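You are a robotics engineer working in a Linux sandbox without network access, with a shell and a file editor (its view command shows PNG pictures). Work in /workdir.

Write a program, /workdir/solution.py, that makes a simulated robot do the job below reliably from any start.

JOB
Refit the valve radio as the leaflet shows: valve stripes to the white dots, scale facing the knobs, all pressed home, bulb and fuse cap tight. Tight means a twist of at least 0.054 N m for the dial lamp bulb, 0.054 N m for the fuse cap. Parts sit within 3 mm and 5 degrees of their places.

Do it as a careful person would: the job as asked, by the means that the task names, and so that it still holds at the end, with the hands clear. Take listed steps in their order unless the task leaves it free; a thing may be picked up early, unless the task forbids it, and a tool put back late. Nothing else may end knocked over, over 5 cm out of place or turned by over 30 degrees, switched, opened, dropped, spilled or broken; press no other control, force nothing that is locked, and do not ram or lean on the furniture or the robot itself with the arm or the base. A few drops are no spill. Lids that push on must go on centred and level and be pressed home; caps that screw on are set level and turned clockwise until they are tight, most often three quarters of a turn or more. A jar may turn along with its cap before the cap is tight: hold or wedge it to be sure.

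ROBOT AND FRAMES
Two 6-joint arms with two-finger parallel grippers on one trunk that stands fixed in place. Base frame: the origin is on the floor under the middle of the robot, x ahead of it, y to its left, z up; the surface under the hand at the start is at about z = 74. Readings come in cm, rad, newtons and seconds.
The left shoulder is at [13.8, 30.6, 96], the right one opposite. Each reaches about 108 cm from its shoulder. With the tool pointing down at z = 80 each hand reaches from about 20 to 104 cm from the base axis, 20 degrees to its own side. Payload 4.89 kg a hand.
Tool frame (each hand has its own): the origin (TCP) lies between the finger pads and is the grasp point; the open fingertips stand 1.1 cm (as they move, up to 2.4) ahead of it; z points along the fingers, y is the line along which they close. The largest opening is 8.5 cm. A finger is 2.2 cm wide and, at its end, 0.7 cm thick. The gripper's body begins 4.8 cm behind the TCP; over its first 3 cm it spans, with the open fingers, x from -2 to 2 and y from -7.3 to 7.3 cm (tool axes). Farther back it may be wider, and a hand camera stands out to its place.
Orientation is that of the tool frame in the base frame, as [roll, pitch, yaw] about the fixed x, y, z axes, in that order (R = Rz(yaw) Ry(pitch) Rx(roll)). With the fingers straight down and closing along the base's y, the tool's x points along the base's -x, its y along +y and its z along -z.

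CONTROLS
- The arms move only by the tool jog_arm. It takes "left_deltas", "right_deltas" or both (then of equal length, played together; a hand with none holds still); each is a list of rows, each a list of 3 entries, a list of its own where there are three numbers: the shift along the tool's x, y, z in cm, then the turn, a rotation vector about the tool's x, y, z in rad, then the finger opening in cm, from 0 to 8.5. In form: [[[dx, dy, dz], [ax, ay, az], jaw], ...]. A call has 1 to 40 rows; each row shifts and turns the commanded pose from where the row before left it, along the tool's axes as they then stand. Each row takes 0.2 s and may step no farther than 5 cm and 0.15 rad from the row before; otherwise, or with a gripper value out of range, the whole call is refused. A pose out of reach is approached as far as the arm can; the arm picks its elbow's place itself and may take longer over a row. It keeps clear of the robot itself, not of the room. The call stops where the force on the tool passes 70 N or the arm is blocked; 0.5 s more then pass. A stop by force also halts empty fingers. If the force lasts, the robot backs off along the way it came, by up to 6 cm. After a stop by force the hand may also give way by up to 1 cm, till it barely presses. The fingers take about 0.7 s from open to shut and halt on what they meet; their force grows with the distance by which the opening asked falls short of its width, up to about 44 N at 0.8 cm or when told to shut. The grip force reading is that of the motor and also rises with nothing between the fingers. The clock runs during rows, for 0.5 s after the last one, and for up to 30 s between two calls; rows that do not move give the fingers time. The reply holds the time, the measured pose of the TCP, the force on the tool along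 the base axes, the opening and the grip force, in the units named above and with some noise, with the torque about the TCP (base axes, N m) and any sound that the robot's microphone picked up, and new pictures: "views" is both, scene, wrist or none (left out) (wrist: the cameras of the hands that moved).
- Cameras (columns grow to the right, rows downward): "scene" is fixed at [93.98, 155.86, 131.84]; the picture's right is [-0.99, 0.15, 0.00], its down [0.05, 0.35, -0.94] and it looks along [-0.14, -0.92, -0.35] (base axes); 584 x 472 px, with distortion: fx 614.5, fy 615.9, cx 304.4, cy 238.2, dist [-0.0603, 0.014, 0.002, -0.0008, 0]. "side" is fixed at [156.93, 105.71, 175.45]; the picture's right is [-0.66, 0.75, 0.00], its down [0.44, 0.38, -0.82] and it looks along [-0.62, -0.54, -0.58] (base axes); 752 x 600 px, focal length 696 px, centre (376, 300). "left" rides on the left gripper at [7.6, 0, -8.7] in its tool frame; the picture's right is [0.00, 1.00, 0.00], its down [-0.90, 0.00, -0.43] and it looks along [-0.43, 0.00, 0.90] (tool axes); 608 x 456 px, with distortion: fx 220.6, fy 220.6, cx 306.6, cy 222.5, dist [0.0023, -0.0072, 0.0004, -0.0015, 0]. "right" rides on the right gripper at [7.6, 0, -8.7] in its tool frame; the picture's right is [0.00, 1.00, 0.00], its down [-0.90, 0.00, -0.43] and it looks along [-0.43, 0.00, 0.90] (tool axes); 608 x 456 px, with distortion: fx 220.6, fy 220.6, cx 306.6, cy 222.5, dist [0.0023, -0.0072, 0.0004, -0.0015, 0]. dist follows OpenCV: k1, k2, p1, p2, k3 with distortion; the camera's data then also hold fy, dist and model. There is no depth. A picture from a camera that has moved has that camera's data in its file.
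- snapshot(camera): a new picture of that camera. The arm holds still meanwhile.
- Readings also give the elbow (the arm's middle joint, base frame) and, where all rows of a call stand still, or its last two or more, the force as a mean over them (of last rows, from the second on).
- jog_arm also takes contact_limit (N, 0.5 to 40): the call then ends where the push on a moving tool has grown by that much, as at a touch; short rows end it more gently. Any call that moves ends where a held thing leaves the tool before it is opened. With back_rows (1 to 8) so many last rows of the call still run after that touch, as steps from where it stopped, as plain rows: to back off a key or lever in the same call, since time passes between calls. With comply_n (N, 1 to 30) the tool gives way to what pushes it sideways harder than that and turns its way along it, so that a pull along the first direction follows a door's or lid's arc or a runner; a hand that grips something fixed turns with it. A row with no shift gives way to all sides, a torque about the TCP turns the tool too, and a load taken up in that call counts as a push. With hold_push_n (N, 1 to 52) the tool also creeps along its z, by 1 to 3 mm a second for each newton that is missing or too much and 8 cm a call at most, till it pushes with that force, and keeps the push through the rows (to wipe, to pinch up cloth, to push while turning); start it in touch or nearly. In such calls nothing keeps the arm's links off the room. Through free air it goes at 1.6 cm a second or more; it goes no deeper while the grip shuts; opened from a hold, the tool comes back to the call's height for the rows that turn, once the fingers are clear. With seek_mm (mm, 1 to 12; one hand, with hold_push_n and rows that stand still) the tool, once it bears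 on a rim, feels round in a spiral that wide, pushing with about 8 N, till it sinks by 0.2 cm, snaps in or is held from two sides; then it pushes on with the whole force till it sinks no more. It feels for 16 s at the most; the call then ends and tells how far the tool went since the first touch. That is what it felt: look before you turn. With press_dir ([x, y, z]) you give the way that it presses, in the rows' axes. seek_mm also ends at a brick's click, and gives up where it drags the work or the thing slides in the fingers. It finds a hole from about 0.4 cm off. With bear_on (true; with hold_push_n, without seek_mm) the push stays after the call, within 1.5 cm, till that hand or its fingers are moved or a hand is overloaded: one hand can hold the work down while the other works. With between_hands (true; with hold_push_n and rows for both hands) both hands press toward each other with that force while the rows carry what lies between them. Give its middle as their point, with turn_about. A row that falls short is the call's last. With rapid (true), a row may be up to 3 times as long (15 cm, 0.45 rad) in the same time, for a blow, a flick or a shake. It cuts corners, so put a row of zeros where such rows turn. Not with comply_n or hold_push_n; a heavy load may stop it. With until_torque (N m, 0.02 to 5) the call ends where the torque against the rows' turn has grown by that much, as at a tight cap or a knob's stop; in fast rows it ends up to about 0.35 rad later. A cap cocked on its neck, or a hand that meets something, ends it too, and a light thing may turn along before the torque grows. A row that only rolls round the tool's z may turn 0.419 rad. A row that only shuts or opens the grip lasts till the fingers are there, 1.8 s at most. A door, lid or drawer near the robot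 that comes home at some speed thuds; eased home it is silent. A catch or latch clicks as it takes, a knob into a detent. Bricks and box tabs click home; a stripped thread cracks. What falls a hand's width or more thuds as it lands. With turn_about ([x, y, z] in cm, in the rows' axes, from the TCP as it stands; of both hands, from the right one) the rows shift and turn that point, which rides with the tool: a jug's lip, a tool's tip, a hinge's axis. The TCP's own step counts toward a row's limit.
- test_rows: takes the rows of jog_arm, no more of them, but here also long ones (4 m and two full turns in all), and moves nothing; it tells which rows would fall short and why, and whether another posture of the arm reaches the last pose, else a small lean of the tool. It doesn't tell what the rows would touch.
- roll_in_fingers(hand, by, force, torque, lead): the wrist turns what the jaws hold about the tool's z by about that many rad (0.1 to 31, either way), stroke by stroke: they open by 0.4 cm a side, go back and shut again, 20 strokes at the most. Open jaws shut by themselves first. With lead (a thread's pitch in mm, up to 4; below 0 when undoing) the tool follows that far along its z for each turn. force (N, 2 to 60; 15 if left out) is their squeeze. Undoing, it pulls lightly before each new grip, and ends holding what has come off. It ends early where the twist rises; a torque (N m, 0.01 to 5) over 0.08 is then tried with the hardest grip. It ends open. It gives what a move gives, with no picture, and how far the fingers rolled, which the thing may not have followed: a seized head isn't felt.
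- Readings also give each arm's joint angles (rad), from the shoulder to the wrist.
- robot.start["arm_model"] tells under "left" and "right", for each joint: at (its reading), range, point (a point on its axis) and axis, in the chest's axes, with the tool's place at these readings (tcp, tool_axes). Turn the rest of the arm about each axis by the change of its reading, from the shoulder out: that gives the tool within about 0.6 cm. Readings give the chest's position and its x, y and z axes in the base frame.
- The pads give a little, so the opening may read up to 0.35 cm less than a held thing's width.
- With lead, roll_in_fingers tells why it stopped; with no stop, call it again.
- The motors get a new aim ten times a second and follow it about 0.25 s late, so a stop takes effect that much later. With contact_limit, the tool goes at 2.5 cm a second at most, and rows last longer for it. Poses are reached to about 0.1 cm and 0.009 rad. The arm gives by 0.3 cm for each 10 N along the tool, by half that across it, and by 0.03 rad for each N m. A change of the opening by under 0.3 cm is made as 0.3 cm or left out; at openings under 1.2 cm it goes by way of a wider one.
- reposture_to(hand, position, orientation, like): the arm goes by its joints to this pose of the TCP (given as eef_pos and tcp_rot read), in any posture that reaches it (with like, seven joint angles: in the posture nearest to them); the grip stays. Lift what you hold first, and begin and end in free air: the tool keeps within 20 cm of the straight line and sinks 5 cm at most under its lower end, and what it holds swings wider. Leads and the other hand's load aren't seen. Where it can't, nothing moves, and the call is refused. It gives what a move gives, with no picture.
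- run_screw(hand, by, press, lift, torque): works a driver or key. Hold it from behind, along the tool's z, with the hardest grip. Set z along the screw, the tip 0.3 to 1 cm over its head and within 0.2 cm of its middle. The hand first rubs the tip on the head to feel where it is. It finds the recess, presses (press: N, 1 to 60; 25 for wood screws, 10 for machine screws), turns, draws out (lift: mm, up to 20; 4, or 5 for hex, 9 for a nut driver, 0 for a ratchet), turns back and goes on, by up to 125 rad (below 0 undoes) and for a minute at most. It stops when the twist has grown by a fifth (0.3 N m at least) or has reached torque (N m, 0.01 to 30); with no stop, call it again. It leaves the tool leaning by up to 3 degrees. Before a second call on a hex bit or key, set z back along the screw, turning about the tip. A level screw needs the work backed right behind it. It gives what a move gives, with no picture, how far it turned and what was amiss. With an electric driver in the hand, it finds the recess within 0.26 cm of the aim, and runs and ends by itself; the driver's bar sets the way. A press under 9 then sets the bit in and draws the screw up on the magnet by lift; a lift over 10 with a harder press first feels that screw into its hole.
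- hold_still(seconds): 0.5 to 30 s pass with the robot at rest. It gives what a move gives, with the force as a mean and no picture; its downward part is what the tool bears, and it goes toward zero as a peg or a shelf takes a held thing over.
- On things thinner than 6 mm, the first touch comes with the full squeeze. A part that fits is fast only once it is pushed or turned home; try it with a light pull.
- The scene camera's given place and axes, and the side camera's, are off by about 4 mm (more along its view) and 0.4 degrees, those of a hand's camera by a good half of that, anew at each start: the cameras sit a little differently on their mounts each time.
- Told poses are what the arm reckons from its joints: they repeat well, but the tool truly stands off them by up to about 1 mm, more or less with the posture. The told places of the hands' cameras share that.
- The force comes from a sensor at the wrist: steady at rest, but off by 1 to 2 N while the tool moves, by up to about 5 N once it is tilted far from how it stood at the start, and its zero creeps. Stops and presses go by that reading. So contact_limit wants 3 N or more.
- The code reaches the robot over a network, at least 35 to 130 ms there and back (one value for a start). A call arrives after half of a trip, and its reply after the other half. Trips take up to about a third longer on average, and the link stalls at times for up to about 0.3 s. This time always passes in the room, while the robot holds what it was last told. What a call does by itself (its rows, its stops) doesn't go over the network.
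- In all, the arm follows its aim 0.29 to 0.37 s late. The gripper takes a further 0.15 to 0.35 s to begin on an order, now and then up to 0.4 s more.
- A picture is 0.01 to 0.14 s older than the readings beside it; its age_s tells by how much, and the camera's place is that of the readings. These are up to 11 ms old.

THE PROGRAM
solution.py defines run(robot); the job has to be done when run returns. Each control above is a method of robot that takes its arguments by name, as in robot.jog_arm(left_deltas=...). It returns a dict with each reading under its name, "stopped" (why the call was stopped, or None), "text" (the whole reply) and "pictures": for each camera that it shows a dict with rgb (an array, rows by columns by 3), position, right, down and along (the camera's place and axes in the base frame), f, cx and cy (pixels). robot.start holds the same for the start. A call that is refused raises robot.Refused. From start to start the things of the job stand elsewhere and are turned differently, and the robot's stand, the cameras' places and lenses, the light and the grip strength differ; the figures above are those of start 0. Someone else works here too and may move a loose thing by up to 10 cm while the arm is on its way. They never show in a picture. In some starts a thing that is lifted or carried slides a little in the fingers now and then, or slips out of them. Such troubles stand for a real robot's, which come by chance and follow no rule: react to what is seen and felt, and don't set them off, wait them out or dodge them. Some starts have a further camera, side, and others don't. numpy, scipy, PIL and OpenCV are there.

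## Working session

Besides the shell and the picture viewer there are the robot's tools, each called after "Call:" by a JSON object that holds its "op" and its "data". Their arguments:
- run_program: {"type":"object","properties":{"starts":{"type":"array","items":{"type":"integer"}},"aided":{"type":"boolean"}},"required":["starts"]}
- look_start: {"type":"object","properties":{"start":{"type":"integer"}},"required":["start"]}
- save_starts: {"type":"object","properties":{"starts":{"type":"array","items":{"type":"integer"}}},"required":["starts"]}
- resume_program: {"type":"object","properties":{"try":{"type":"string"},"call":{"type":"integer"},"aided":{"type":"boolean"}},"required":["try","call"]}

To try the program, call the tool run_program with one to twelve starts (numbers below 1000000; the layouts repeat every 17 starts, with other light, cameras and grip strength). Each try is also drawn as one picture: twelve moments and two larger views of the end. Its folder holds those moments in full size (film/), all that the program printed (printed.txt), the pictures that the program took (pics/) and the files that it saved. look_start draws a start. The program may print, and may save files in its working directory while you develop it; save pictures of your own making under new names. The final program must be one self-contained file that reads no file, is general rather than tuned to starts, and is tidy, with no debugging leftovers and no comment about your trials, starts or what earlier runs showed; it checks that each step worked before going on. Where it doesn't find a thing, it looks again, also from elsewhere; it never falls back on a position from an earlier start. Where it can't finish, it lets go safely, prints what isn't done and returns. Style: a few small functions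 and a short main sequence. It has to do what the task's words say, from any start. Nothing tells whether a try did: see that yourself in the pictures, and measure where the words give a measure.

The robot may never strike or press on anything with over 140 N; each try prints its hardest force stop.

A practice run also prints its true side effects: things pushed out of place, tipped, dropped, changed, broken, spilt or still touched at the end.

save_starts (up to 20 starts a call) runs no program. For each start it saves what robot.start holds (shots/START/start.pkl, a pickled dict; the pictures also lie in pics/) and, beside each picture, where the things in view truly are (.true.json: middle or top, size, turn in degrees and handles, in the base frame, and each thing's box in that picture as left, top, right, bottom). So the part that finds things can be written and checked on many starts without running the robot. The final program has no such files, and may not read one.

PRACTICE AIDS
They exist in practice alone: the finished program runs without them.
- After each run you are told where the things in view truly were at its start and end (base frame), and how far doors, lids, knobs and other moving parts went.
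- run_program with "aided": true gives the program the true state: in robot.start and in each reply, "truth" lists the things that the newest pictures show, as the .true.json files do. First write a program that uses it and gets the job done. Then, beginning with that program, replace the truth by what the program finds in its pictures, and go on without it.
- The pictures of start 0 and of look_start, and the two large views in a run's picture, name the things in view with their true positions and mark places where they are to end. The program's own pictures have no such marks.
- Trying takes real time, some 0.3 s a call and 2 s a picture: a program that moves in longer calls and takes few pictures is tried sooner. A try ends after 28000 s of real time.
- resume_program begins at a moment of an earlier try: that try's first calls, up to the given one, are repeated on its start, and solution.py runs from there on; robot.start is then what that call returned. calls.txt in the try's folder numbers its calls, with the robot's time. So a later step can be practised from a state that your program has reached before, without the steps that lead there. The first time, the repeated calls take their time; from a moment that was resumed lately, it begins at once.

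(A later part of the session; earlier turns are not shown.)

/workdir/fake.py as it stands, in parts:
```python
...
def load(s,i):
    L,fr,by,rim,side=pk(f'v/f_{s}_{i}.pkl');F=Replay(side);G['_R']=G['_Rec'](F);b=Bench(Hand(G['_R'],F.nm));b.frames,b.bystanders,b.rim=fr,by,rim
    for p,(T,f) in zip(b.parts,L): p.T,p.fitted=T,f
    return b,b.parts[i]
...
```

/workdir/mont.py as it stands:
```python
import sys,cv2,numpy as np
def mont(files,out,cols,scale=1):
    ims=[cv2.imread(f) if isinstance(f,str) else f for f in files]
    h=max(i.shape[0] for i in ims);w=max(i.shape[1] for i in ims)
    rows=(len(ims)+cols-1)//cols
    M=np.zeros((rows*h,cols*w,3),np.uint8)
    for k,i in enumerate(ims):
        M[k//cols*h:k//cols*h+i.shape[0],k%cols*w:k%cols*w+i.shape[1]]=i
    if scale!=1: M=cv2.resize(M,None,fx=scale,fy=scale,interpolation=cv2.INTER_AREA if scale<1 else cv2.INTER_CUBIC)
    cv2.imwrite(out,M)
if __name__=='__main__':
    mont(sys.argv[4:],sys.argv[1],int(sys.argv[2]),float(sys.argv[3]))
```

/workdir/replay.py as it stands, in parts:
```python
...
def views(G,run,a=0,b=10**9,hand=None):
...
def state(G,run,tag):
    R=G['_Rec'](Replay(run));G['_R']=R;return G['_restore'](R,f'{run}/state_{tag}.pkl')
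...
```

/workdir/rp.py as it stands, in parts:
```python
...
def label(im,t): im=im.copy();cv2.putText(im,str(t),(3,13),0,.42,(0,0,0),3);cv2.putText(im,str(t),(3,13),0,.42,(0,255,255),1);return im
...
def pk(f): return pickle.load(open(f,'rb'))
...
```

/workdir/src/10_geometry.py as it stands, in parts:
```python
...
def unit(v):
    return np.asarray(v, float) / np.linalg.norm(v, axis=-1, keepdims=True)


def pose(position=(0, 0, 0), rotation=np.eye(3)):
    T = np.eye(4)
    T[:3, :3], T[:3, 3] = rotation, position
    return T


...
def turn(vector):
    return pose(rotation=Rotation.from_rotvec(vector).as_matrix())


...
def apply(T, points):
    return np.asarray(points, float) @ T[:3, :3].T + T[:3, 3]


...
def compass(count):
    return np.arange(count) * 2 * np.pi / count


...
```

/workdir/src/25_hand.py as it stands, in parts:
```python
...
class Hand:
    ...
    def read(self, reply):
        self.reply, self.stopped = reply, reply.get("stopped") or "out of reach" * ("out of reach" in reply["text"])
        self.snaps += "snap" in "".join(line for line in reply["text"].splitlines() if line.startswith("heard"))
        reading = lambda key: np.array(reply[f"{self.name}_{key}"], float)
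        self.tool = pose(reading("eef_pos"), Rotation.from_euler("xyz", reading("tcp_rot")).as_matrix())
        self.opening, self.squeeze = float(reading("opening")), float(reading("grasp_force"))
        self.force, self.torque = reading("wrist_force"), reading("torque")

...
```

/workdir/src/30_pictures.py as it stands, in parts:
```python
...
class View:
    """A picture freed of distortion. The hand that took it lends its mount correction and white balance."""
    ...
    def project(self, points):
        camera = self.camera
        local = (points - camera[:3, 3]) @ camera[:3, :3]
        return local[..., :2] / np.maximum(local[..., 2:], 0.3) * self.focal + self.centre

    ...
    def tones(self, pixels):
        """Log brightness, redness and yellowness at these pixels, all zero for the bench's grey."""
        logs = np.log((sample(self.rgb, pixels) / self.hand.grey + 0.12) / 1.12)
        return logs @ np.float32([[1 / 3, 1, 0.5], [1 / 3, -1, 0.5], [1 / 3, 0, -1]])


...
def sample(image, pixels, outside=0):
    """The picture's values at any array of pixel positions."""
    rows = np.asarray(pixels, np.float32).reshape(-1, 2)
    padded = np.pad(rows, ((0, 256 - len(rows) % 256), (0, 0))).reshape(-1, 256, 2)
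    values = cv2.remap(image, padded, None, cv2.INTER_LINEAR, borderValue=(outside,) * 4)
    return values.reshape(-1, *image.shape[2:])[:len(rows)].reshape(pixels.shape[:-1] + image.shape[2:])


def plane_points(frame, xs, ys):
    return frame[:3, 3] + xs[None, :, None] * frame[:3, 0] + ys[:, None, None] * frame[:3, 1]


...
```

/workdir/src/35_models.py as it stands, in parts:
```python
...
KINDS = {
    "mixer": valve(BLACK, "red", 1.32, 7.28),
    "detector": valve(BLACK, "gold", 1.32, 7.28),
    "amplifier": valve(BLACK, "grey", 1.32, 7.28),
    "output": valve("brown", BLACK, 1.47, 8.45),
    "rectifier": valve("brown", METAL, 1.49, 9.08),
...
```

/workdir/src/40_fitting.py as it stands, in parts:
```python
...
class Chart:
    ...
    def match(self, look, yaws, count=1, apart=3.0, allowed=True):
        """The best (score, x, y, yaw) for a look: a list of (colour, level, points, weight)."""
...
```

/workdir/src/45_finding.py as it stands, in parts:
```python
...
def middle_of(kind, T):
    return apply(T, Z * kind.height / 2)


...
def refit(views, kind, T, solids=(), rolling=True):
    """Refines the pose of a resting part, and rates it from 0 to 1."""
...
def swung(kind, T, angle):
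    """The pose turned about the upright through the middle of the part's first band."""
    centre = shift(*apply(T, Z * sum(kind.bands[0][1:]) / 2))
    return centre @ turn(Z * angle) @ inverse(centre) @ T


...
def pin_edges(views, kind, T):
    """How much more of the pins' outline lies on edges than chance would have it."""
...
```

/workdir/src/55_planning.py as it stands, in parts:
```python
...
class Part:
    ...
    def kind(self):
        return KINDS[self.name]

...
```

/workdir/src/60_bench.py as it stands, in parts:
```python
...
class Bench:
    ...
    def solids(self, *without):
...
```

View /workdir/v/a.png

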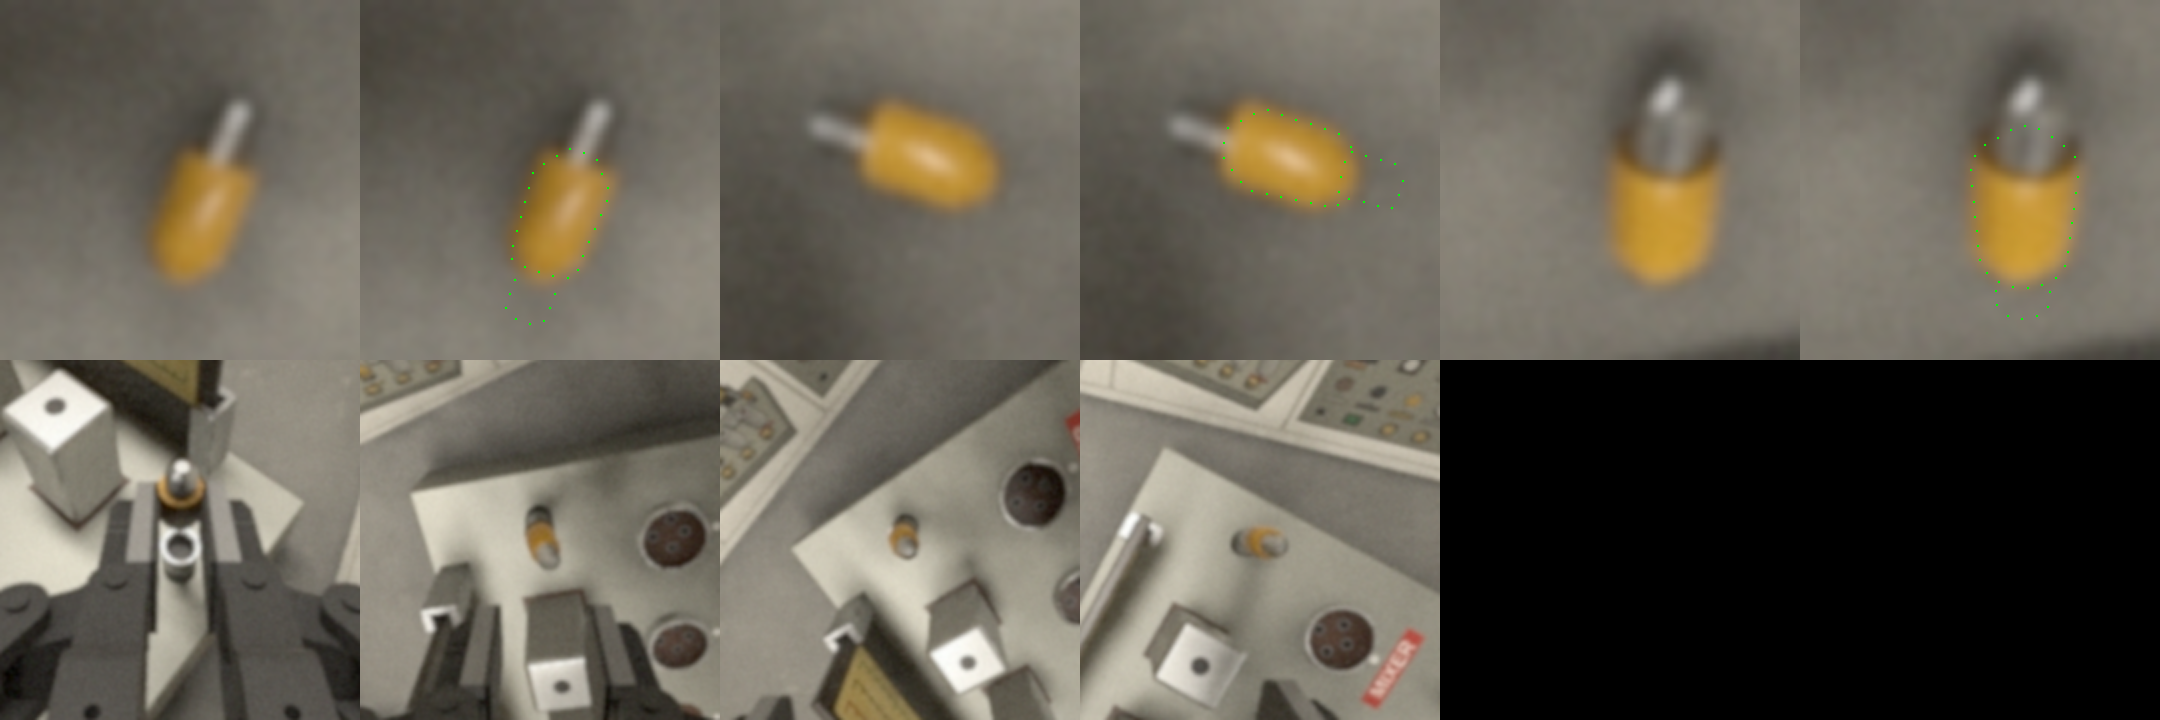

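```bash
cd /workdir; cat src/30_pictures.py src/40_fitting.py; cat src/10_geometry.py | grep -n "^def\|^[A-Z]"
```

```text
# ---------------------------------------------------------------- pictures

CAMERA = pose((7.6, 0, -8.7), [[0, -0.902, -0.431], [1, 0, 0], [0, -0.431, 0.902]])


def fingertip(opening):
    """How far the fingertips stand ahead of the TCP."""
    return np.sqrt(5.75 ** 2 - (opening / 2 - 0.57) ** 2) - 3.3


def corners(x, y, z):
    return np.array(list(itertools.product(x, y, z)), float)


def gripper_pieces(opening):
    """The gripper as convex pieces in the tool frame, slightly too large."""
    y, tip = opening / 2, fingertip(opening)
    pad = np.r_[corners((-1.2, 1.2), (y - 0.1, y + 0.95), (tip - 3.9, tip + 0.1)), corners((-1.0, 1.0), (y + 1.6,), (tip - 0.8, tip - 3.9))]
    link = np.r_[corners((-1.5, 1.5), (y, y + 1.5), (tip - 3.3,)), corners((-1.5, 1.5), (y + 3.4,), (tip - 4.6,)),
                 corners((-2.1, 2.1), (y - 0.2,), (tip - 4.0,)), corners((-2.1, 2.1), (0.5, 7.2), (-7.5, -9.0))]
    palm = corners((-3.3, 3.3), (-3.5, 3.5), (-6.0, -9.0))
    return [pad, link, pad * [1, -1, 1], link * [1, -1, 1], palm]


class View:
    """A picture freed of distortion. The hand that took it lends its mount correction and white balance."""

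    def __init__(self, picture, hand, tool, opening):
        self.hand, self.tool, self.opening = hand, tool, opening
        self.told = pose(picture["position"], np.c_[picture["right"], picture["down"], picture["along"]])
        self.focal = np.array([picture["f"], picture.get("fy", picture["f"])])
        self.centre = np.array([picture["cx"], picture["cy"]])
        K = np.array([[self.focal[0], 0, self.centre[0]], [0, self.focal[1], self.centre[1]], [0, 0, 1]])
        raw = np.asarray(picture["rgb"], np.float32)
        maps = cv2.initUndistortRectifyMap(K, np.asarray(picture.get("dist", np.zeros(5)), float), None, K,
                                           raw.shape[1::-1], cv2.CV_32FC1)
        self.rgb = cv2.remap(raw, *maps, cv2.INTER_CUBIC, borderMode=cv2.BORDER_REPLICATE)
        self.rgb = cv2.GaussianBlur(self.rgb, (0, 0), 0.55).clip(0, 255)
        self.hidden = np.ones(raw.shape[:2], np.uint8)
        self.hidden[4:-4, 4:-4] = 0
        for piece in gripper_pieces(opening):
            fill(self.hidden, self.project(apply(tool, piece)), 1)

    @property
    def camera(self):
        return self.told @ self.hand.mount

    def project(self, points):
        camera = self.camera
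        local = (points - camera[:3, 3]) @ camera[:3, :3]
        return local[..., :2] / np.maximum(local[..., 2:], 0.3) * self.focal + self.centre

    def on_level(self, pixels, z):
        """Where the rays of these pixels meet the level z."""
        camera = self.camera
        rays = np.c_[(np.asarray(pixels) - self.centre) / self.focal, np.ones(len(pixels))] @ camera[:3, :3].T
        return camera[:3, 3] + rays * ((z - camera[2, 3]) / np.minimum(rays[:, 2:], -1e-3))

    def shows(self, pixels):
        return sample(self.hidden, pixels, outside=1) == 0

    def tones(self, pixels):
        """Log brightness, redness and yellowness at these pixels, all zero for the bench's grey."""
        logs = np.log((sample(self.rgb, pixels) / self.hand.grey + 0.12) / 1.12)
        return logs @ np.float32([[1 / 3, 1, 0.5], [1 / 3, -1, 0.5], [1 / 3, 0, -1]])


def fill(image, pixels, value):
    hull = cv2.convexHull(np.round(np.clip(pixels, -5000, 5000) * 16).astype(np.int32))
    cv2.fillConvexPoly(image, hull, value, shift=4)


def sample(image, pixels, outside=0):
    """The picture's values at any array of pixel positions."""
    rows = np.asarray(pixels, np.float32).reshape(-1, 2)
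    padded = np.pad(rows, ((0, 256 - len(rows) % 256), (0, 0))).reshape(-1, 256, 2)
    values = cv2.remap(image, padded, None, cv2.INTER_LINEAR, borderValue=(outside,) * 4)
    return values.reshape(-1, *image.shape[2:])[:len(rows)].reshape(pixels.shape[:-1] + image.shape[2:])


def plane_points(frame, xs, ys):
    return frame[:3, 3] + xs[None, :, None] * frame[:3, 0] + ys[:, None, None] * frame[:3, 1]


def bench_grey(views, points):
    """The median of the nearly colourless among the colours at these points of the table."""
    pixels = np.concatenate([sample(view.rgb, view.project(points))[view.shows(view.project(points))] for view in views]) + 1
    grey = np.median(pixels, 0)
    for width in (0.25, 0.12, 0.06):
        ratio = np.log(pixels / grey)
        grey = np.median(pixels[(np.ptp(ratio, axis=1) < width) & (abs(ratio[:, 1]) < 0.5)], 0)
    return grey


# For each material: the spreads of its redness and yellowness, and a line of its tones from shaded to lit.
COLOURS = {
    "table": ((0.016, 0.02), (-0.55, 0.0, 0.01), (0.15, 0.0, 0.0)),
    "paper": ((0.016, 0.02), (0.15, 0.012, 0.035), (0.6, 0.012, 0.035)),
    "wood": ((0.03, 0.04), (-0.6, 0.22, 0.42), (0.4, 0.18, 0.39)),
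    "black": ((0.035, 0.045), (-1.7, 0.05, 0.08), (-0.6, 0.01, -0.02)),
    "dusk": ((0.045, 0.09), (-1.8, 0.22, 0.44), (-1.0, 0.18, 0.33)),
    "grey": ((0.016, 0.018), (-0.3, -0.023, -0.055), (0.25, -0.033, -0.072)),
    "silver": ((0.02, 0.025), (0.35, -0.016, -0.04), (0.7, -0.02, -0.065), (0.95, -0.055, -0.14)),
    "brass": ((0.02, 0.04), (-0.2, 0.07, 0.26), (0.6, 0.04, 0.15)),
    "ochre": ((0.025, 0.07), (-0.5, 0.17, 0.65), (0.3, 0.14, 0.58)),
    "brown": ((0.045, 0.06), (-1.05, 0.35, 0.58), (-0.8, 0.32, 0.34), (-0.15, 0.14, 0.08)),
    "red": ((0.1, 0.09), (-0.9, 0.97, 0.61), (-0.45, 0.98, 0.57), (0.0, 0.65, 0.33)),
    "gold": ((0.03, 0.11), (-0.9, 0.21, 0.98), (0.3, 0.17, 0.93)),
    "amber": ((0.035, 0.2), (-0.5, 0.31, 1.0), (0.35, 0.26, 0.85)),
    "blue": ((0.06, 0.07), (-1.05, -0.04, -0.24), (-0.4, -0.38, -0.7), (0.2, -0.2, -0.45)),
    "green": ((0.08, 0.05), (-1.2, -0.32, 0.32), (-0.5, -0.5, 0.09), (0.3, -0.2, 0.0)),
}


def colour_odds(tones):
    """For each tone, the odds of the materials in COLOURS (last axis)."""
    likeness = []
    for spread, *line in COLOURS.values():
        scale, misses = np.float32([0.15, *spread]), []
        for start, end in zip(np.float32(line), np.float32(line[1:])):
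            span, offset = (end - start) / scale, (tones - start) / scale
            miss = offset - np.clip(offset @ span / (span @ span), 0, 1)[..., None] * span
            misses.append(np.einsum("...i,...i", miss, miss))
        likeness.append((1 + np.min(misses, 0) / 6) ** -4)
    likeness = np.stack(likeness, -1)
    return likeness / (likeness.sum(-1, keepdims=True) + 0.01)


def odds_of(odds, materials):
    """The odds of any of the materials that the text names."""
    return sum(odds[..., list(COLOURS).index(name)].astype(np.float32) for name in materials.split())


# ---------------------------------------------------------------- fitting models to pictures

def in_sight(view, points, solids):
    """Which of the points no solid hides from the camera."""
    runs = np.array([0.7, 1.5, 2.5, 4.0, 6.0, 9.0])[:, None]
    return (distances(solids, points + runs[..., None] * unit(view.camera[:3, 3] - points), 1.0) > 0.04 * runs).all(0)


def outline(view, pieces, T, spacing=2.5):
    """Model points on the outlines that the view shows, with their outward normals in the picture."""
    cover, eye, found = view.hidden.copy(), apply(inverse(T), view.camera[:3, 3]), []
    for vertices in sorted(pieces, key=lambda piece: np.linalg.norm(piece.mean(0) - eye)):
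        pixels = view.project(apply(T, vertices))
        ring = cv2.convexHull(pixels.astype(np.float32), returnPoints=False)[:, 0]
        ring = np.r_[ring, ring[0]]
        sides = np.diff(pixels[ring], axis=0) + 1e-9
        run = np.r_[0, np.cumsum(np.linalg.norm(sides, axis=1))]
        if 6 < run[-1] < 4000:
            at = np.arange(spacing / 2, run[-1], spacing)
            points = np.stack([np.interp(at, run, vertices[ring, axis]) for axis in range(3)], -1)
            normals = unit(sides[np.searchsorted(run, at) - 1][:, ::-1] * [1, -1])
            spots = view.project(apply(T, points))
            free = (sample(cover, spots + 1.5 * normals, 1) == 0) & (sample(cover, spots - 1.5 * normals, 1) == 0)
            found.append((points[free], normals[free]))
        if np.ptp(vertices[:, 2]) > 0 or np.ptp(vertices[:, 0]) < 10:
            fill(cover, pixels, 1)
    return [np.concatenate(column) for column in zip(*found)] if found else (np.zeros((0, 3)), np.zeros((0, 2)))


def nearest_edges(view, pixels, normals, reach):
    """The edge next to each pixel along its normal, and a weight for its contrast."""
    steps = np.arange(-reach - 1.5, reach + 1.6, 0.5)
    line = pixels[:, None] + steps[None, :, None] * normals[:, None]
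    along = (normals[:, ::-1] * [1, -1])[:, None]
    profile = np.sqrt(sum(sample(view.rgb, line + k * along) for k in (-1, 0, 1)) / 3 / view.hand.grey + 0.05)
    slope = np.linalg.norm(profile[:, 3:] - profile[:, :-3], axis=2)
    middle = (steps[3:] + steps[:-3]) / 2
    before, here, after = slope[:, :-2], slope[:, 1:-1], slope[:, 2:]
    merit = np.sqrt(here) * ((here > before) & (here >= after)) * np.exp(-(middle[1:-1] / reach) ** 2)
    pick = np.arange(len(pixels)), merit.argmax(1)
    nudge = 0.25 * (before - after)[pick] / np.minimum((before - 2 * here + after)[pick], -1e-6)
    weight = np.clip((here[pick] - 0.03) / 0.08, 0, 1) * (merit[pick] > 0)
    return pixels + (middle[1:-1][pick[1]] + nudge.clip(-0.5, 0.5))[:, None] * normals, weight


def fit_edges(views, pieces, place, slack, reaches=(6, 4, 2.5, 2), solids=()):
    """Finds the numbers n for which the model at place(n, view) lies on the pictures' edges.

    slack tells how far each number may be from zero. Also gives the share of the outline that met an edge."""
    numbers, share = np.zeros(len(slack)), 0.0
    for reach in reaches:
        marks = []
        for view in views:
            T = place(numbers, view)
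            points, normals = outline(view, pieces, T)
            seen = in_sight(view, apply(T, points), solids) if len(solids) else slice(None)
            points, normals = points[seen], normals[seen]
            if len(points) > 8:
                marks.append((view, points, normals, *nearest_edges(view, view.project(apply(T, points)), normals, reach)))
        if not marks:
            return numbers, 0.0
        weights = np.concatenate([mark[4] for mark in marks])

        def misses(n):
            return np.concatenate([dot(view.project(apply(place(n, view), points)) - edges, normals)
                                   for view, points, normals, edges, _ in marks])

        for _ in range(4):
            miss = misses(numbers)
            slopes = np.stack([misses(numbers + 1e-4 * e) - miss for e in np.eye(len(slack))], 1) / 1e-4
            weighted = slopes.T * weights / (1 + (miss / (0.3 * reach)) ** 2)
            prior = 1 / np.asarray(slack, float) ** 2
            numbers = numbers - np.linalg.solve(weighted @ slopes + np.diag(prior), weighted @ miss + prior * numbers)
        share = np.mean((abs(misses(numbers)) < 1.0) & (weights > 0.2))
    return numbers, share


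def edge_support(view, pieces, T):
    """How much of the outline, above all of its stretches that run across the picture, lies on edges."""
    points, normals = outline(view, pieces, T, 1.5)
    if not len(points):
        return 0.0
    pixels = view.project(apply(T, points))
    edges, weights = nearest_edges(view, pixels, normals, 2)
    return np.average(weights * np.exp(-(dot(edges - pixels, normals) / 1.3) ** 2), weights=normals[:, 1] ** 2 + 1e-3)


def nudged(T, n):
    """T moved on its level by n = (x, y, yaw)."""
    return shift(*T[:3, 3]) @ flat(n[0], n[1], 0, n[2]) @ pose(rotation=T[:3, :3])


def fit_flat(views, pieces, T, reaches=(6, 4, 2.5, 2), solids=(), slack=(1.0, 1.0, 0.3)):
    """Refines the pose of a thing that rests on a level surface."""
    n, share = fit_edges(views, pieces, lambda n, view: nudged(T, n), slack, reaches, solids)
    return nudged(T, n), share


class Chart:
    """The odds of the materials on level planes round a place, merged from several views."""

    def __init__(self, views, middle, reach, cell=0.25):
        self.views, self.cell, self.levels = views, cell, {}
        self.xs, self.ys = (middle[axis] + np.arange(-reach, reach, cell) for axis in range(2))

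    def odds(self, z, colour):
        z = round(z, 1)
        if z not in self.levels:
            points = plane_points(shift(z=z), self.xs, self.ys).astype(np.float32)
            total, weights = np.zeros(points.shape[:2] + (len(COLOURS),), np.float32), np.full(points.shape[:2], 1e-3, np.float32)
            for view in self.views:
                rays, pixels = view.camera[:3, 3] - points, view.project(points)
                weight = (rays[..., 2] ** 2 / dot(rays, rays)) ** 4 * (30 / rays[..., 2]) ** 2
                seen = view.shows(pixels) & (weight > 0.003)
                if seen.any():
                    total[seen] += colour_odds(view.tones(pixels[seen])) * weight[seen, None]
                    weights[seen] += weight[seen]
            self.levels[z] = (total / weights[..., None]).astype(np.float16)
        return odds_of(self.levels[z], colour)

    def match(self, look, yaws, count=1, apart=3.0, allowed=True):
        """The best (score, x, y, yaw) for a look: a list of (colour, level, points, weight)."""
        radius = int(max(np.linalg.norm(term[2], axis=1).max() for term in look) / self.cell) + 2
        maps = {term[:2]: self.odds(term[1], term[0]) for term in look}
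        scores = []
        for yaw in yaws:
            kernels = {key: np.zeros((2 * radius + 1,) * 2, np.float32) for key in maps}
            for colour, z, points, weight in look:
                column, row = np.round(apply(turn(Z * yaw), points)[:, :2] / self.cell + radius).astype(int).T
                np.add.at(kernels[colour, z], (row, column), weight / len(points))
            scores.append(sum(cv2.filter2D(maps[key], -1, kernels[key], borderType=cv2.BORDER_CONSTANT) for key in maps))
        best, best_yaw = np.max(scores, 0), np.asarray(yaws)[np.argmax(scores, 0)]
        best[~np.broadcast_to(allowed, best.shape)] = -1
        found = []
        for _ in range(count):
            row, column = np.unravel_index(best.argmax(), best.shape)
            found.append((best[row, column], self.xs[column], self.ys[row], best_yaw[row, column]))
            best[np.hypot(*np.meshgrid(self.xs - self.xs[column], self.ys - self.ys[row])) < apart] = -1
        return found


12:X, Y, Z = np.eye(3)
13:TABLE_Z, TRAY_Z, RACK_Z, DECK_Z = 74.0, 76.2, 76.4, 78.6
14:TALL = 85.8  # no loose part in the rack reaches higher
23:def unit(v):
27:def pose(position=(0, 0, 0), rotation=np.eye(3)):
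33:def shift(x=0.0, y=0.0, z=0.0):
37:def turn(vector):
41:def flat(x, y, z, yaw):
45:def aimed(position, z_axis, x_hint):
52:def inverse(T):
56:def apply(T, points):
60:def rotvec(T):
64:def gap(A, B):
69:def compass(count):
73:def heading(angle):
77:def yaw_of(T):
```

```bash
cd /workdir; ls runs | grep -c .; cat > ends.py <<'EOF'
from rp import *
import re,os
out=[]
for run in sorted(glob.glob('runs/02[79]_start*')+glob.glob('runs/028_start*')+glob.glob('runs/03[0-9]_start*')):
    if not os.path.exists(run+'/log.txt'): continue
    L=open(run+'/log.txt').read().split('\n');todo=[]
    for l in L:
        m=re.match(r'\s*(\d+) .* inspect -> (\(.*?\))',l)
        if m and ' ax' in m[2] and os.path.exists(f'{run}/state_n{m[1]}.pkl'): todo.append((int(m[1]),m[2],l))
    if not todo: continue
    log=replay.load(run);_load=replay.load;replay.load=lambda r:log
    for n,txt,l in todo:
        try: b=replay.state(G,run,'n%d'%n)
        except Exception as e: continue
        ps=[p for p in b.parts if p.T is not None and P(p.T)==txt]
        if not ps: continue
        p=ps[0];V=list(replay.views(G,run,n-3,n,b.hand).values())
        for v in V: v.rgb=v.rgb.astype('f2')
        out.append(dict(run=run[5:],n=n,name=p.name,T=p.T,solids=b.solids(p),mount=b.hand.mount,grey=b.hand.grey,views=[{k:x for k,x in v.__dict__.items() if k!='hand'} for v in V],rating=p.rating))
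    replay.load=_load
pickle.dump(out,open('v/ends.pkl','wb'))
from collections import Counter;print(Counter((d['name'],len(d['views'])) for d in out))
EOF
time python ends.py 2>&1 | tail -3
```

```text
107
real	2m16.906s
user	0m33.238s
sys	0m38.579s
```

```bash
cd /workdir; ls -la v/ends.pkl; cat > en.py <<'EOF'
from rp import *
def load():
    D=pk('v/ends.pkl')
    for d in D:
        class H: mount=d['mount'];grey=d['grey']
        vs=[]
        for x in d['views']:
            v=View.__new__(View);v.__dict__.update(x);v.hand=H;v.rgb=v.rgb.astype('f4');vs.append(v)
        d['views']=vs;d['kind']=KINDS[d['name']]
    return D
def sheet(ims,w=10):
    while len(ims)%w: ims.append(ims[0]*0)
    cv2.imwrite('v/a.png',np.vstack([np.hstack(ims[k:k+w]) for k in range(0,len(ims),w)]))
def rect(v,kind,T,S=30,mx=1.2):
    "the picture on the level plane through the axis, foot on the left"
    a=unit(T[:3,2]*(1,1,0));F=pose(middle_of(kind,T),np.c_[a,np.cross(Z,a),Z])
    xs=np.arange(-kind.height/2-mx,kind.height/2+mx,1/S);ys=np.arange(-max(kind.half)-.6,max(kind.half)+.6,1/S)
    im=sample(v.rgb,v.project(plane_points(F,xs,ys)))
    return np.ascontiguousarray((255*(im/255)**.7).astype('u1')[:,:,::-1])
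if __name__=='__main__':
    D=load();from collections import Counter;print(Counter((d['name'],len(d['views'])) for d in D))
    name=sys.argv[1];S=int(sys.argv[2])
    sheet([label(np.vstack([rect(v,d['kind'],d['T'],S) for v in (d['views']*2)[:2]]),f"{i} {d['run'][-2:]} {d['rating']:.2f}") for i,d in enumerate(D) if d['name']==name],int(sys.argv[3]))
EOF
python en.py bulb 30 10 2>&1 | tail
```

```text
-rw-r--r-- 1 agent agent 1666144263 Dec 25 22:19 v/ends.pkl
Traceback (most recent call last):
  File "/workdir/en.py", line 21, in <module>
    D=load();from collections import Counter;print(Counter((d['name'],len(d['views'])) for d in D))
  File "/workdir/en.py", line 3, in load
    D=pk('v/ends.pkl')
  File "/workdir/rp.py", line 18, in pk
    def pk(f): return pickle.load(open(f,'rb'))
                      ~~~~~~~~~~~^^^^^^^^^^^^^^
EOFError: Ran out of input
```

View /workdir/v/a.png

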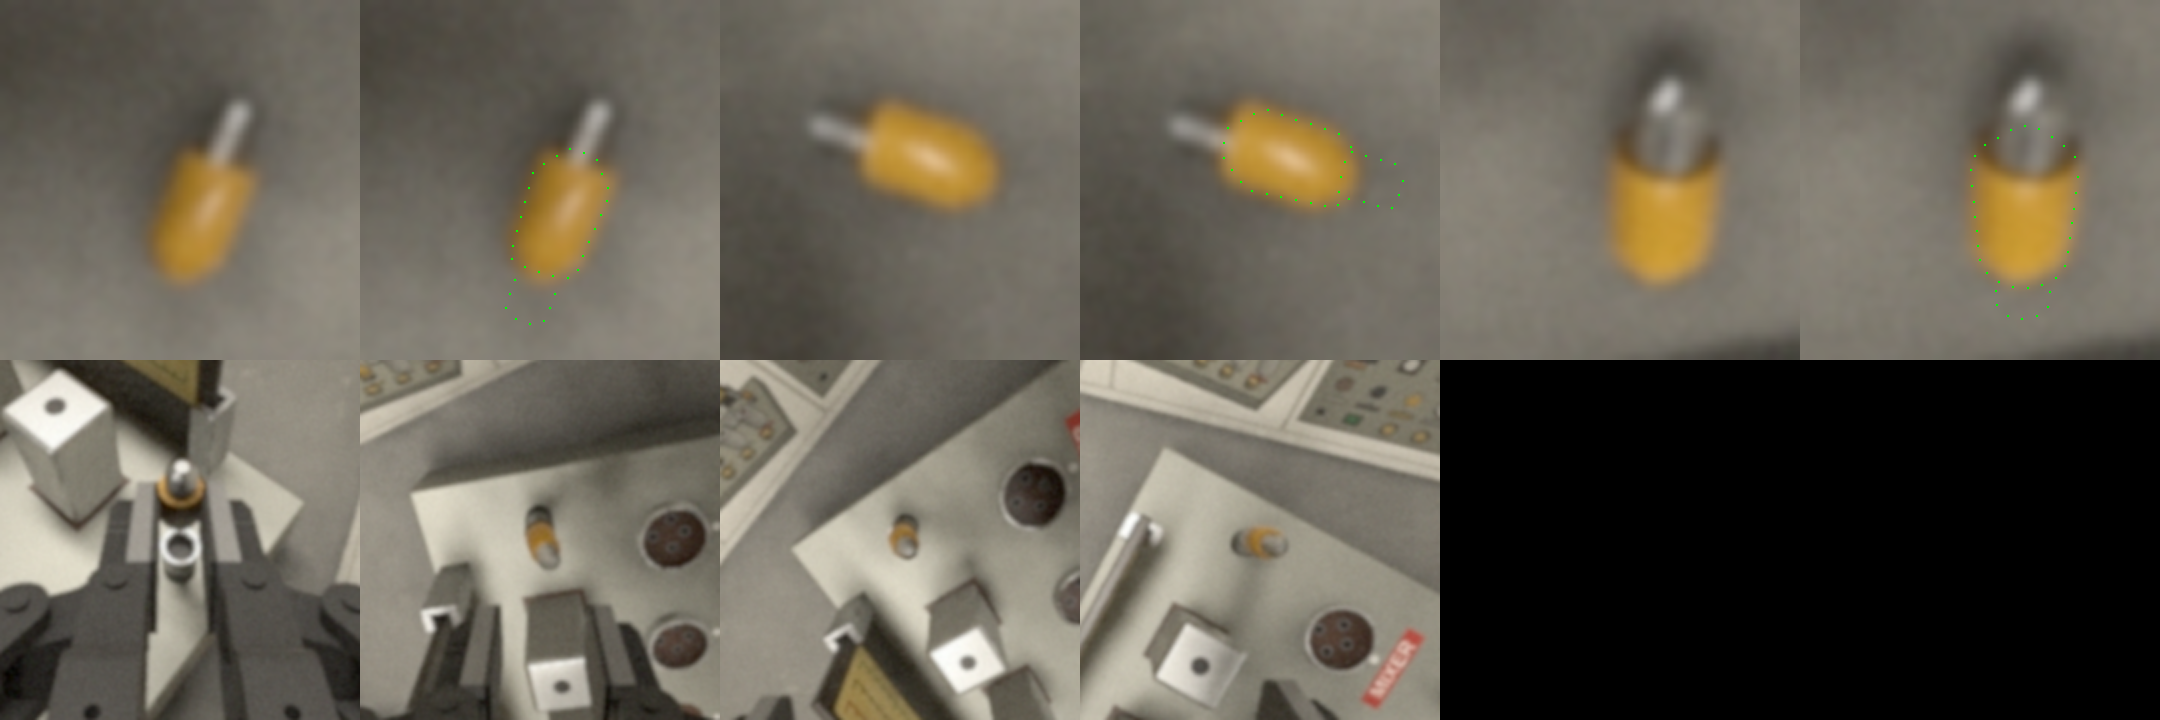

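```bash
cd /workdir; rm v/ends.pkl; df -h . | tail -1; free -g | head -2; nproc; python - <<'EOF'
s=open('ends.py').read()
s=s.replace("        for v in V: v.rgb=v.rgb.astype('f2')\n","""        for v in V:
            o=np.clip(np.round(v.project(p.middle)).astype(int)-90,0,(608-180,456-180))
            v.rgb=v.rgb[o[1]:o[1]+180,o[0]:o[0]+180].round().astype('u1');v.hidden=v.hidden[o[1]:o[1]+180,o[0]:o[0]+180].copy();v.centre=v.centre-o
""")
open('ends.py','w').write(s)
EOF
time python ends.py 2>&1 | tail -3; python en.py bulb 30 10 2>&1 | tail -3
```

```text
/dev/vda        252G  8.6G   73G  11% /
               total        used        free      shared  buff/cache   available
Mem:               3           0           3           0           0           3
2
Counter({('coil can', 2): 93, ('output', 2): 59, ('capacitor', 2): 58, ('bulb', 2): 55, ('plug', 2): 55, ('rectifier', 2): 52, ('mixer', 2): 49, ('amplifier', 2): 43, ('detector', 2): 41, ('fuse cap', 2): 1})
Counter({('coil can', 2): 93, ('output', 2): 59, ('capacitor', 2): 58, ('bulb', 2): 55, ('plug', 2): 55, ('rectifier', 2): 52, ('mixer', 2): 49, ('amplifier', 2): 43, ('detector', 2): 41, ('fuse cap', 2): 1})
real	0m32.493s
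user	0m33.425s
sys	0m2.307s
```

View /workdir/v/a.png

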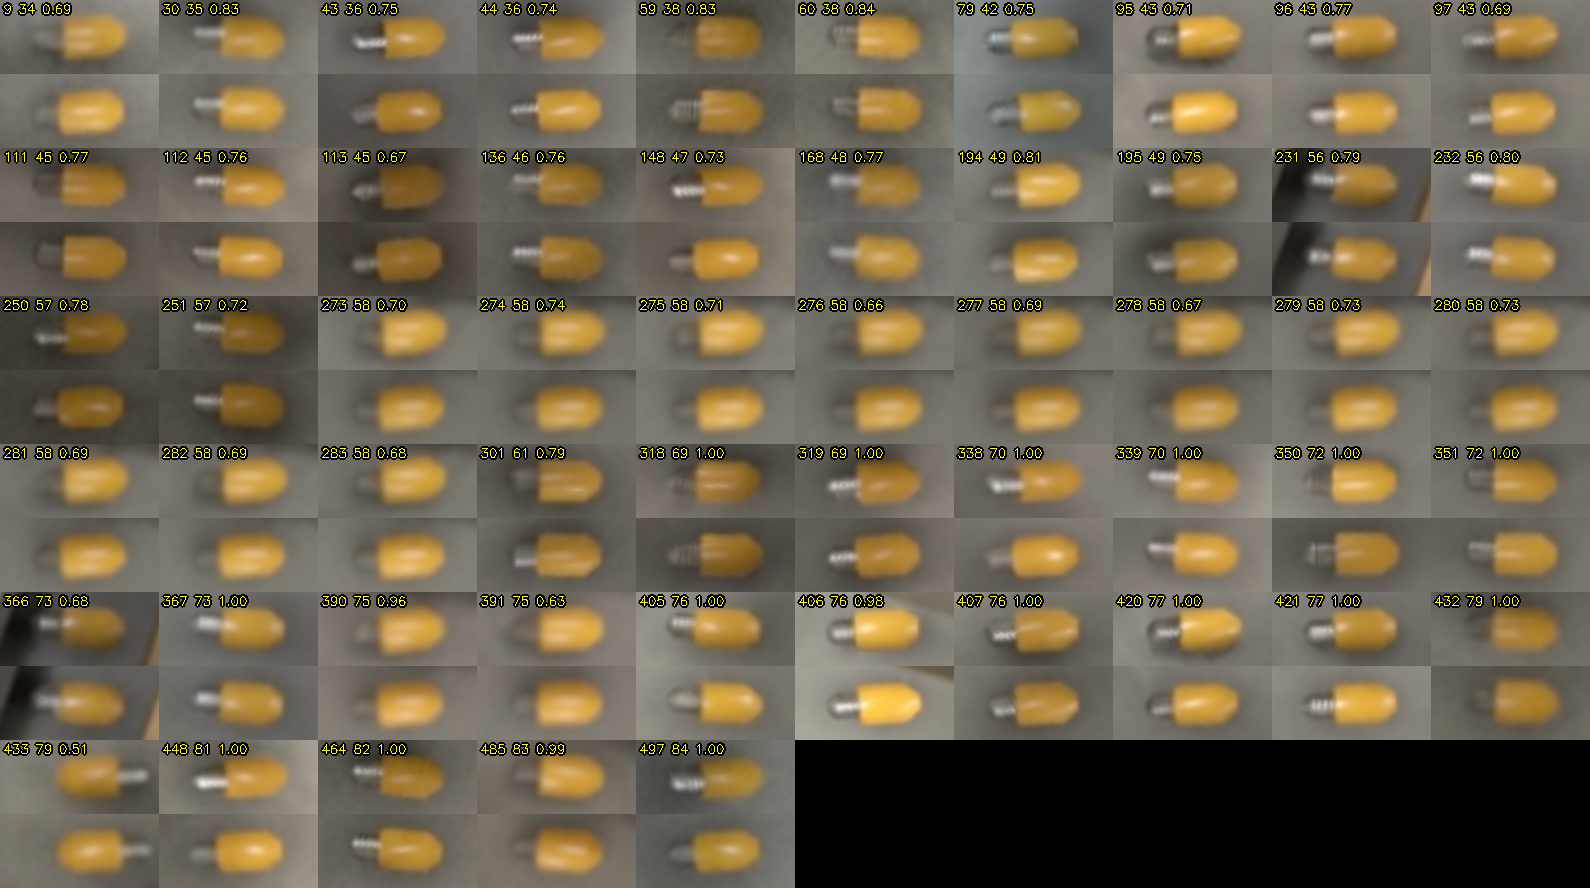

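```bash
cd /workdir; cat > t.py <<'EOF'
from en import *
D=load()
def frame(kind,T):
    a=unit(T[:3,2]*(1,1,0));return pose(apply(T,Z*sum(kind.bands[0][1:])/2),np.c_[a,np.cross(Z,a),Z])
def taper(views,kind,T):
    F=frame(kind,T);xs=np.arange(-1.4,1.41,.05);ys=np.arange(-1,1.01,.05);out=[]
    x,y=np.meshgrid(xs,ys)
    for v in views:
        t=v.tones(v.project(plane_points(F,xs,ys)))[...,2]
        w=np.clip((t-.25)/.3,0,1);w/=w.sum()
        u,s=x-(w*x).sum(),y-(w*y).sum()
        a=.5*np.arctan2(2*(w*u*s).sum(),(w*(u*u-s*s)).sum())
        u,s=u*np.cos(a)+s*np.sin(a),-u*np.sin(a)+s*np.cos(a)
        out.append((-(w*u*s*s).sum()*1000,np.degrees(a),(w*x).sum(),(w*y).sum()))
    return np.array(out)
def stick(views,kind,T,h=.25):
    F=frame(kind,T);half=(kind.bands[0][2]-kind.bands[0][1])/2;L=kind.bands[0][1];out=[]
    w=.3 if not kind.pins else .9
    ys=np.arange(-w,w+.01,.05)
    for sg in (-1,1):
        e=0
        for v in views:
            xs=sg*(half+np.linspace(.3,L-.2,6))
            I=[v.tones(v.project(plane_points(F,xs,ys+d))).mean(1) for d in (-h,0,h)]
            e+=np.linalg.norm(I[1]-(I[0]+I[2])/2,axis=-1).mean()
        out.append(e)
    return np.array(out)
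for i,d in enumerate(D):
    if d['name']=='bulb':
        t=taper(d['views'],d['kind'],d['T']);s=stick(d['views'],d['kind'],d['T'])
        print(i,t[:,0].round(0),t[:,1].round(0),t[:,2:].mean(0),'%.1f'%(s[0]/s[1]),end=' | ' if i%2 else '\n')
EOF
python t.py 2>&1 | tail -40
```

```text
9 [11.  6.] [-8. -5.] [-0.01  0.03] 3.9 | 30 [13. 10.] [6. 1.] [ 0.01 -0.03] 11.7
43 [13.  8.] [-3. -5.] [0.02 0.01] 8.8 | 44 [11.  9.] [-2. -2.] [-0.   -0.01] 19.6
59 [ 7. 12.] [ 0. -2.] [ 0.05 -0.  ] 3.5 | 60 [ 8. 10.] [1. 1.] [ 0.04 -0.03] 2.9
79 [ 5. 12.] [-3. -3.] [0.   0.02] 7.6 | 95 [13.  7.] [-5. -4.] [0.03 0.02] 8.8 | 96 [10. 12.] [-4. -2.] [0.02 0.03] 16.4
97 [11. 10.] [-6. -4.] [0.01 0.02] 11.9 | 111 [ 7. 12.] [4. 4.] [ 0.02 -0.04] 2.7 | 112 [13.  8.] [7. 7.] [ 0.01 -0.03] 14.9
113 [11.  7.] [-8. -5.] [-0.01  0.03] 14.6 | 136 [13. 15.] [-1. -3.] [ 0.02 -0.03] 12.6
148 [14.  7.] [-0. -3.] [-0.02  0.  ] 13.1
168 [16. 12.] [6. 5.] [ 0.01 -0.03] 9.3
194 [11.  8.] [-5. -5.] [-0.01  0.01] 7.7
195 [ 8. 12.] [-5. -2.] [-0.02  0.03] 13.4 | 231 [10.  7.] [4. 4.] [0.02 0.  ] 19.6 | 232 [10.  9.] [2. 3.] [ 0.01 -0.  ] 18.9
250 [16.  8.] [-4. -3.] [-0.01  0.01] 6.1
251 [12. 10.] [4. 6.] [ 0.01 -0.03] 13.4 | 273 [7. 7.] [-10.  -6.] [ 0.03 -0.  ] 2.9 | 274 [8. 6.] [-7. -3.] [ 0.02 -0.01] 3.6
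275 [7. 6.] [-8. -5.] [ 0.03 -0.  ] 3.3 | 276 [7. 6.] [-7. -5.] [ 0.03 -0.01] 2.9
277 [7. 7.] [-9. -5.] [ 0.02 -0.  ] 3.7 | 278 [7. 6.] [-8. -4.] [ 0.03 -0.01] 3.1
279 [7. 7.] [-10.  -6.] [0.01 0.  ] 4.1 | 280 [6. 7.] [-8. -6.] [0.02 0.01] 4.1
281 [7. 7.] [-8. -4.] [ 0.02 -0.  ] 2.6 | 282 [8. 7.] [-8. -4.] [0.02 0.  ] 2.8
283 [8. 6.] [-8. -5.] [ 0.02 -0.  ] 3.6 | 301 [11.  8.] [-3. -0.] [-0.02  0.02] 5.7 | 318 [ 6. 14.] [-2.  0.] [ 0.02 -0.02] 3.5
319 [14.  8.] [ 1. -6.] [-0.01  0.  ] 22.0 | 338 [14.  7.] [-3. -5.] [0.03 0.01] 7.0
339 [14.  9.] [5. 4.] [ 0.02 -0.02] 13.8 | 350 [ 7. 14.] [-1. -2.] [ 0.03 -0.03] 3.8
351 [ 8. 11.] [ 3. -0.] [ 0.05 -0.02] 4.5 | 366 [8. 9.] [4. 7.] [ 0.01 -0.  ] 15.8
367 [11.  8.] [1. 5.] [0.02 0.  ] 16.7 | 390 [8. 7.] [-8. -5.] [-0.02  0.02] 4.3
391 [11.  7.] [-4. -1.] [-0.01  0.  ] 3.4 | 405 [ 5. 12.] [3. 4.] [0.01 0.  ] 8.4 | 406 [ 7. 13.] [-2. -2.] [0.01 0.01] 13.0
407 [10. 10.] [-7. -5.] [-0.    0.05] 12.4 | 420 [12.  7.] [-5. -3.] [0.06 0.02] 6.9
421 [ 9. 11.] [-3. -2.] [0.01 0.02] 19.8 | 432 [ 7. 10.] [5. 3.] [ 0.06 -0.03] 1.8
433 [-12. -10.] [ 0. -2.] [0.01 0.02] 0.1 | 448 [14.  7.] [-1. -3.] [ 0. -0.] 10.7
464 [14.  9.] [7. 7.] [-0.   -0.05] 14.1
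485 [13.  5.] [4. 5.] [ 0.01 -0.03] 4.5 | 497 [13.  6.] [-2. -3.] [0.01 0.01] 7.8 | 
```

```bash
cd /workdir; python - <<'EOF' 2>&1 | tail -40
src=open('t.py').read().split('for i,d in enumerate(D)')[0];exec(src)
for name in ('plug','capacitor','coil can'):
    R=[]
    for i,d in enumerate(D):
        if d['name']==name:
            k,T,V=d['kind'],d['T'],d['views']
            s=stick(V,k,T)
            pins=lambda T: max(pin_edges(V, k, T @ turn(Z * roll)) for roll in ((0,) if k.square else compass(12)[:6]))
            R.append((round(s[0]/s[1],1),round(pins(T)-pins(refit(V,k,swung(k,T,np.pi),d['solids'])[0])),i))
    print(name,'by stick',[tuple(map(float,r)) for r in sorted(R)[:12]]);print('   by pins',[tuple(map(float,r)) for r in sorted(R,key=lambda r:r[1])[:8]])
EOF
python en.py plug 24 11 | tail -0
```

```text
plug by stick [(0.699999988079071, 2.0, 131.0), (0.699999988079071, 4.0, 132.0), (0.800000011920929, 1.0, 130.0), (1.100000023841858, 4.0, 129.0), (4.699999809265137, 49.0, 203.0), (8.899999618530273, 30.0, 74.0), (10.100000381469727, 51.0, 505.0), (10.899999618530273, 53.0, 263.0), (11.100000381469727, 62.0, 20.0), (11.800000190734863, 43.0, 443.0), (11.800000190734863, 63.0, 22.0), (12.5, 30.0, 361.0)]
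   by pins [(0.800000011920929, 1.0, 130.0), (0.699999988079071, 2.0, 131.0), (1.100000023841858, 4.0, 129.0), (0.699999988079071, 4.0, 132.0), (8.899999618530273, 30.0, 74.0), (12.5, 30.0, 361.0), (11.800000190734863, 43.0, 443.0), (27.0, 47.0, 244.0)]
capacitor by stick [(1.600000023841858, 21.0, 299.0), (1.899999976158142, 38.0, 193.0), (4.800000190734863, 36.0, 298.0), (5.699999809265137, 30.0, 57.0), (7.0, 42.0, 389.0), (7.699999809265137, 50.0, 7.0), (9.5, 39.0, 365.0), (9.5, 52.0, 8.0), (9.899999618530273, 43.0, 58.0), (10.300000190734863, 42.0, 230.0), (10.800000190734863, 39.0, 167.0), (10.800000190734863, 44.0, 297.0)]
   by pins [(1.600000023841858, 21.0, 299.0), (5.699999809265137, 30.0, 57.0), (18.700000762939453, 34.0, 337.0), (20.399999618530273, 35.0, 328.0), (16.200000762939453, 36.0, 202.0), (4.800000190734863, 36.0, 298.0), (13.0, 37.0, 56.0), (11.399999618530273, 37.0, 249.0)]
coil can by stick [(2.700000047683716, 42.0, 91.0), (3.0999999046325684, 46.0, 415.0), (3.5, 57.0, 345.0), (3.5999999046325684, 48.0, 53.0), (3.5999999046325684, 76.0, 0.0), (5.800000190734863, 48.0, 246.0), (6.400000095367432, 53.0, 401.0), (7.099999904632568, 51.0, 76.0), (7.400000095367432, 68.0, 165.0), (8.100000381469727, 63.0, 166.0), (8.100000381469727, 68.0, 494.0), (8.199999809265137, 54.0, 428.0)]
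   by pins [(2.700000047683716, 42.0, 91.0), (25.399999618530273, 42.0, 384.0), (16.299999237060547, 42.0, 429.0), (3.0999999046325684, 46.0, 415.0), (29.899999618530273, 47.0, 269.0), (13.600000381469727, 48.0, 1.0), (16.299999237060547, 48.0, 3.0), (3.5999999046325684, 48.0, 53.0)]Exception ignored on flushing sys.stdout:
BrokenPipeError: [Errno 32] Broken pipe
```

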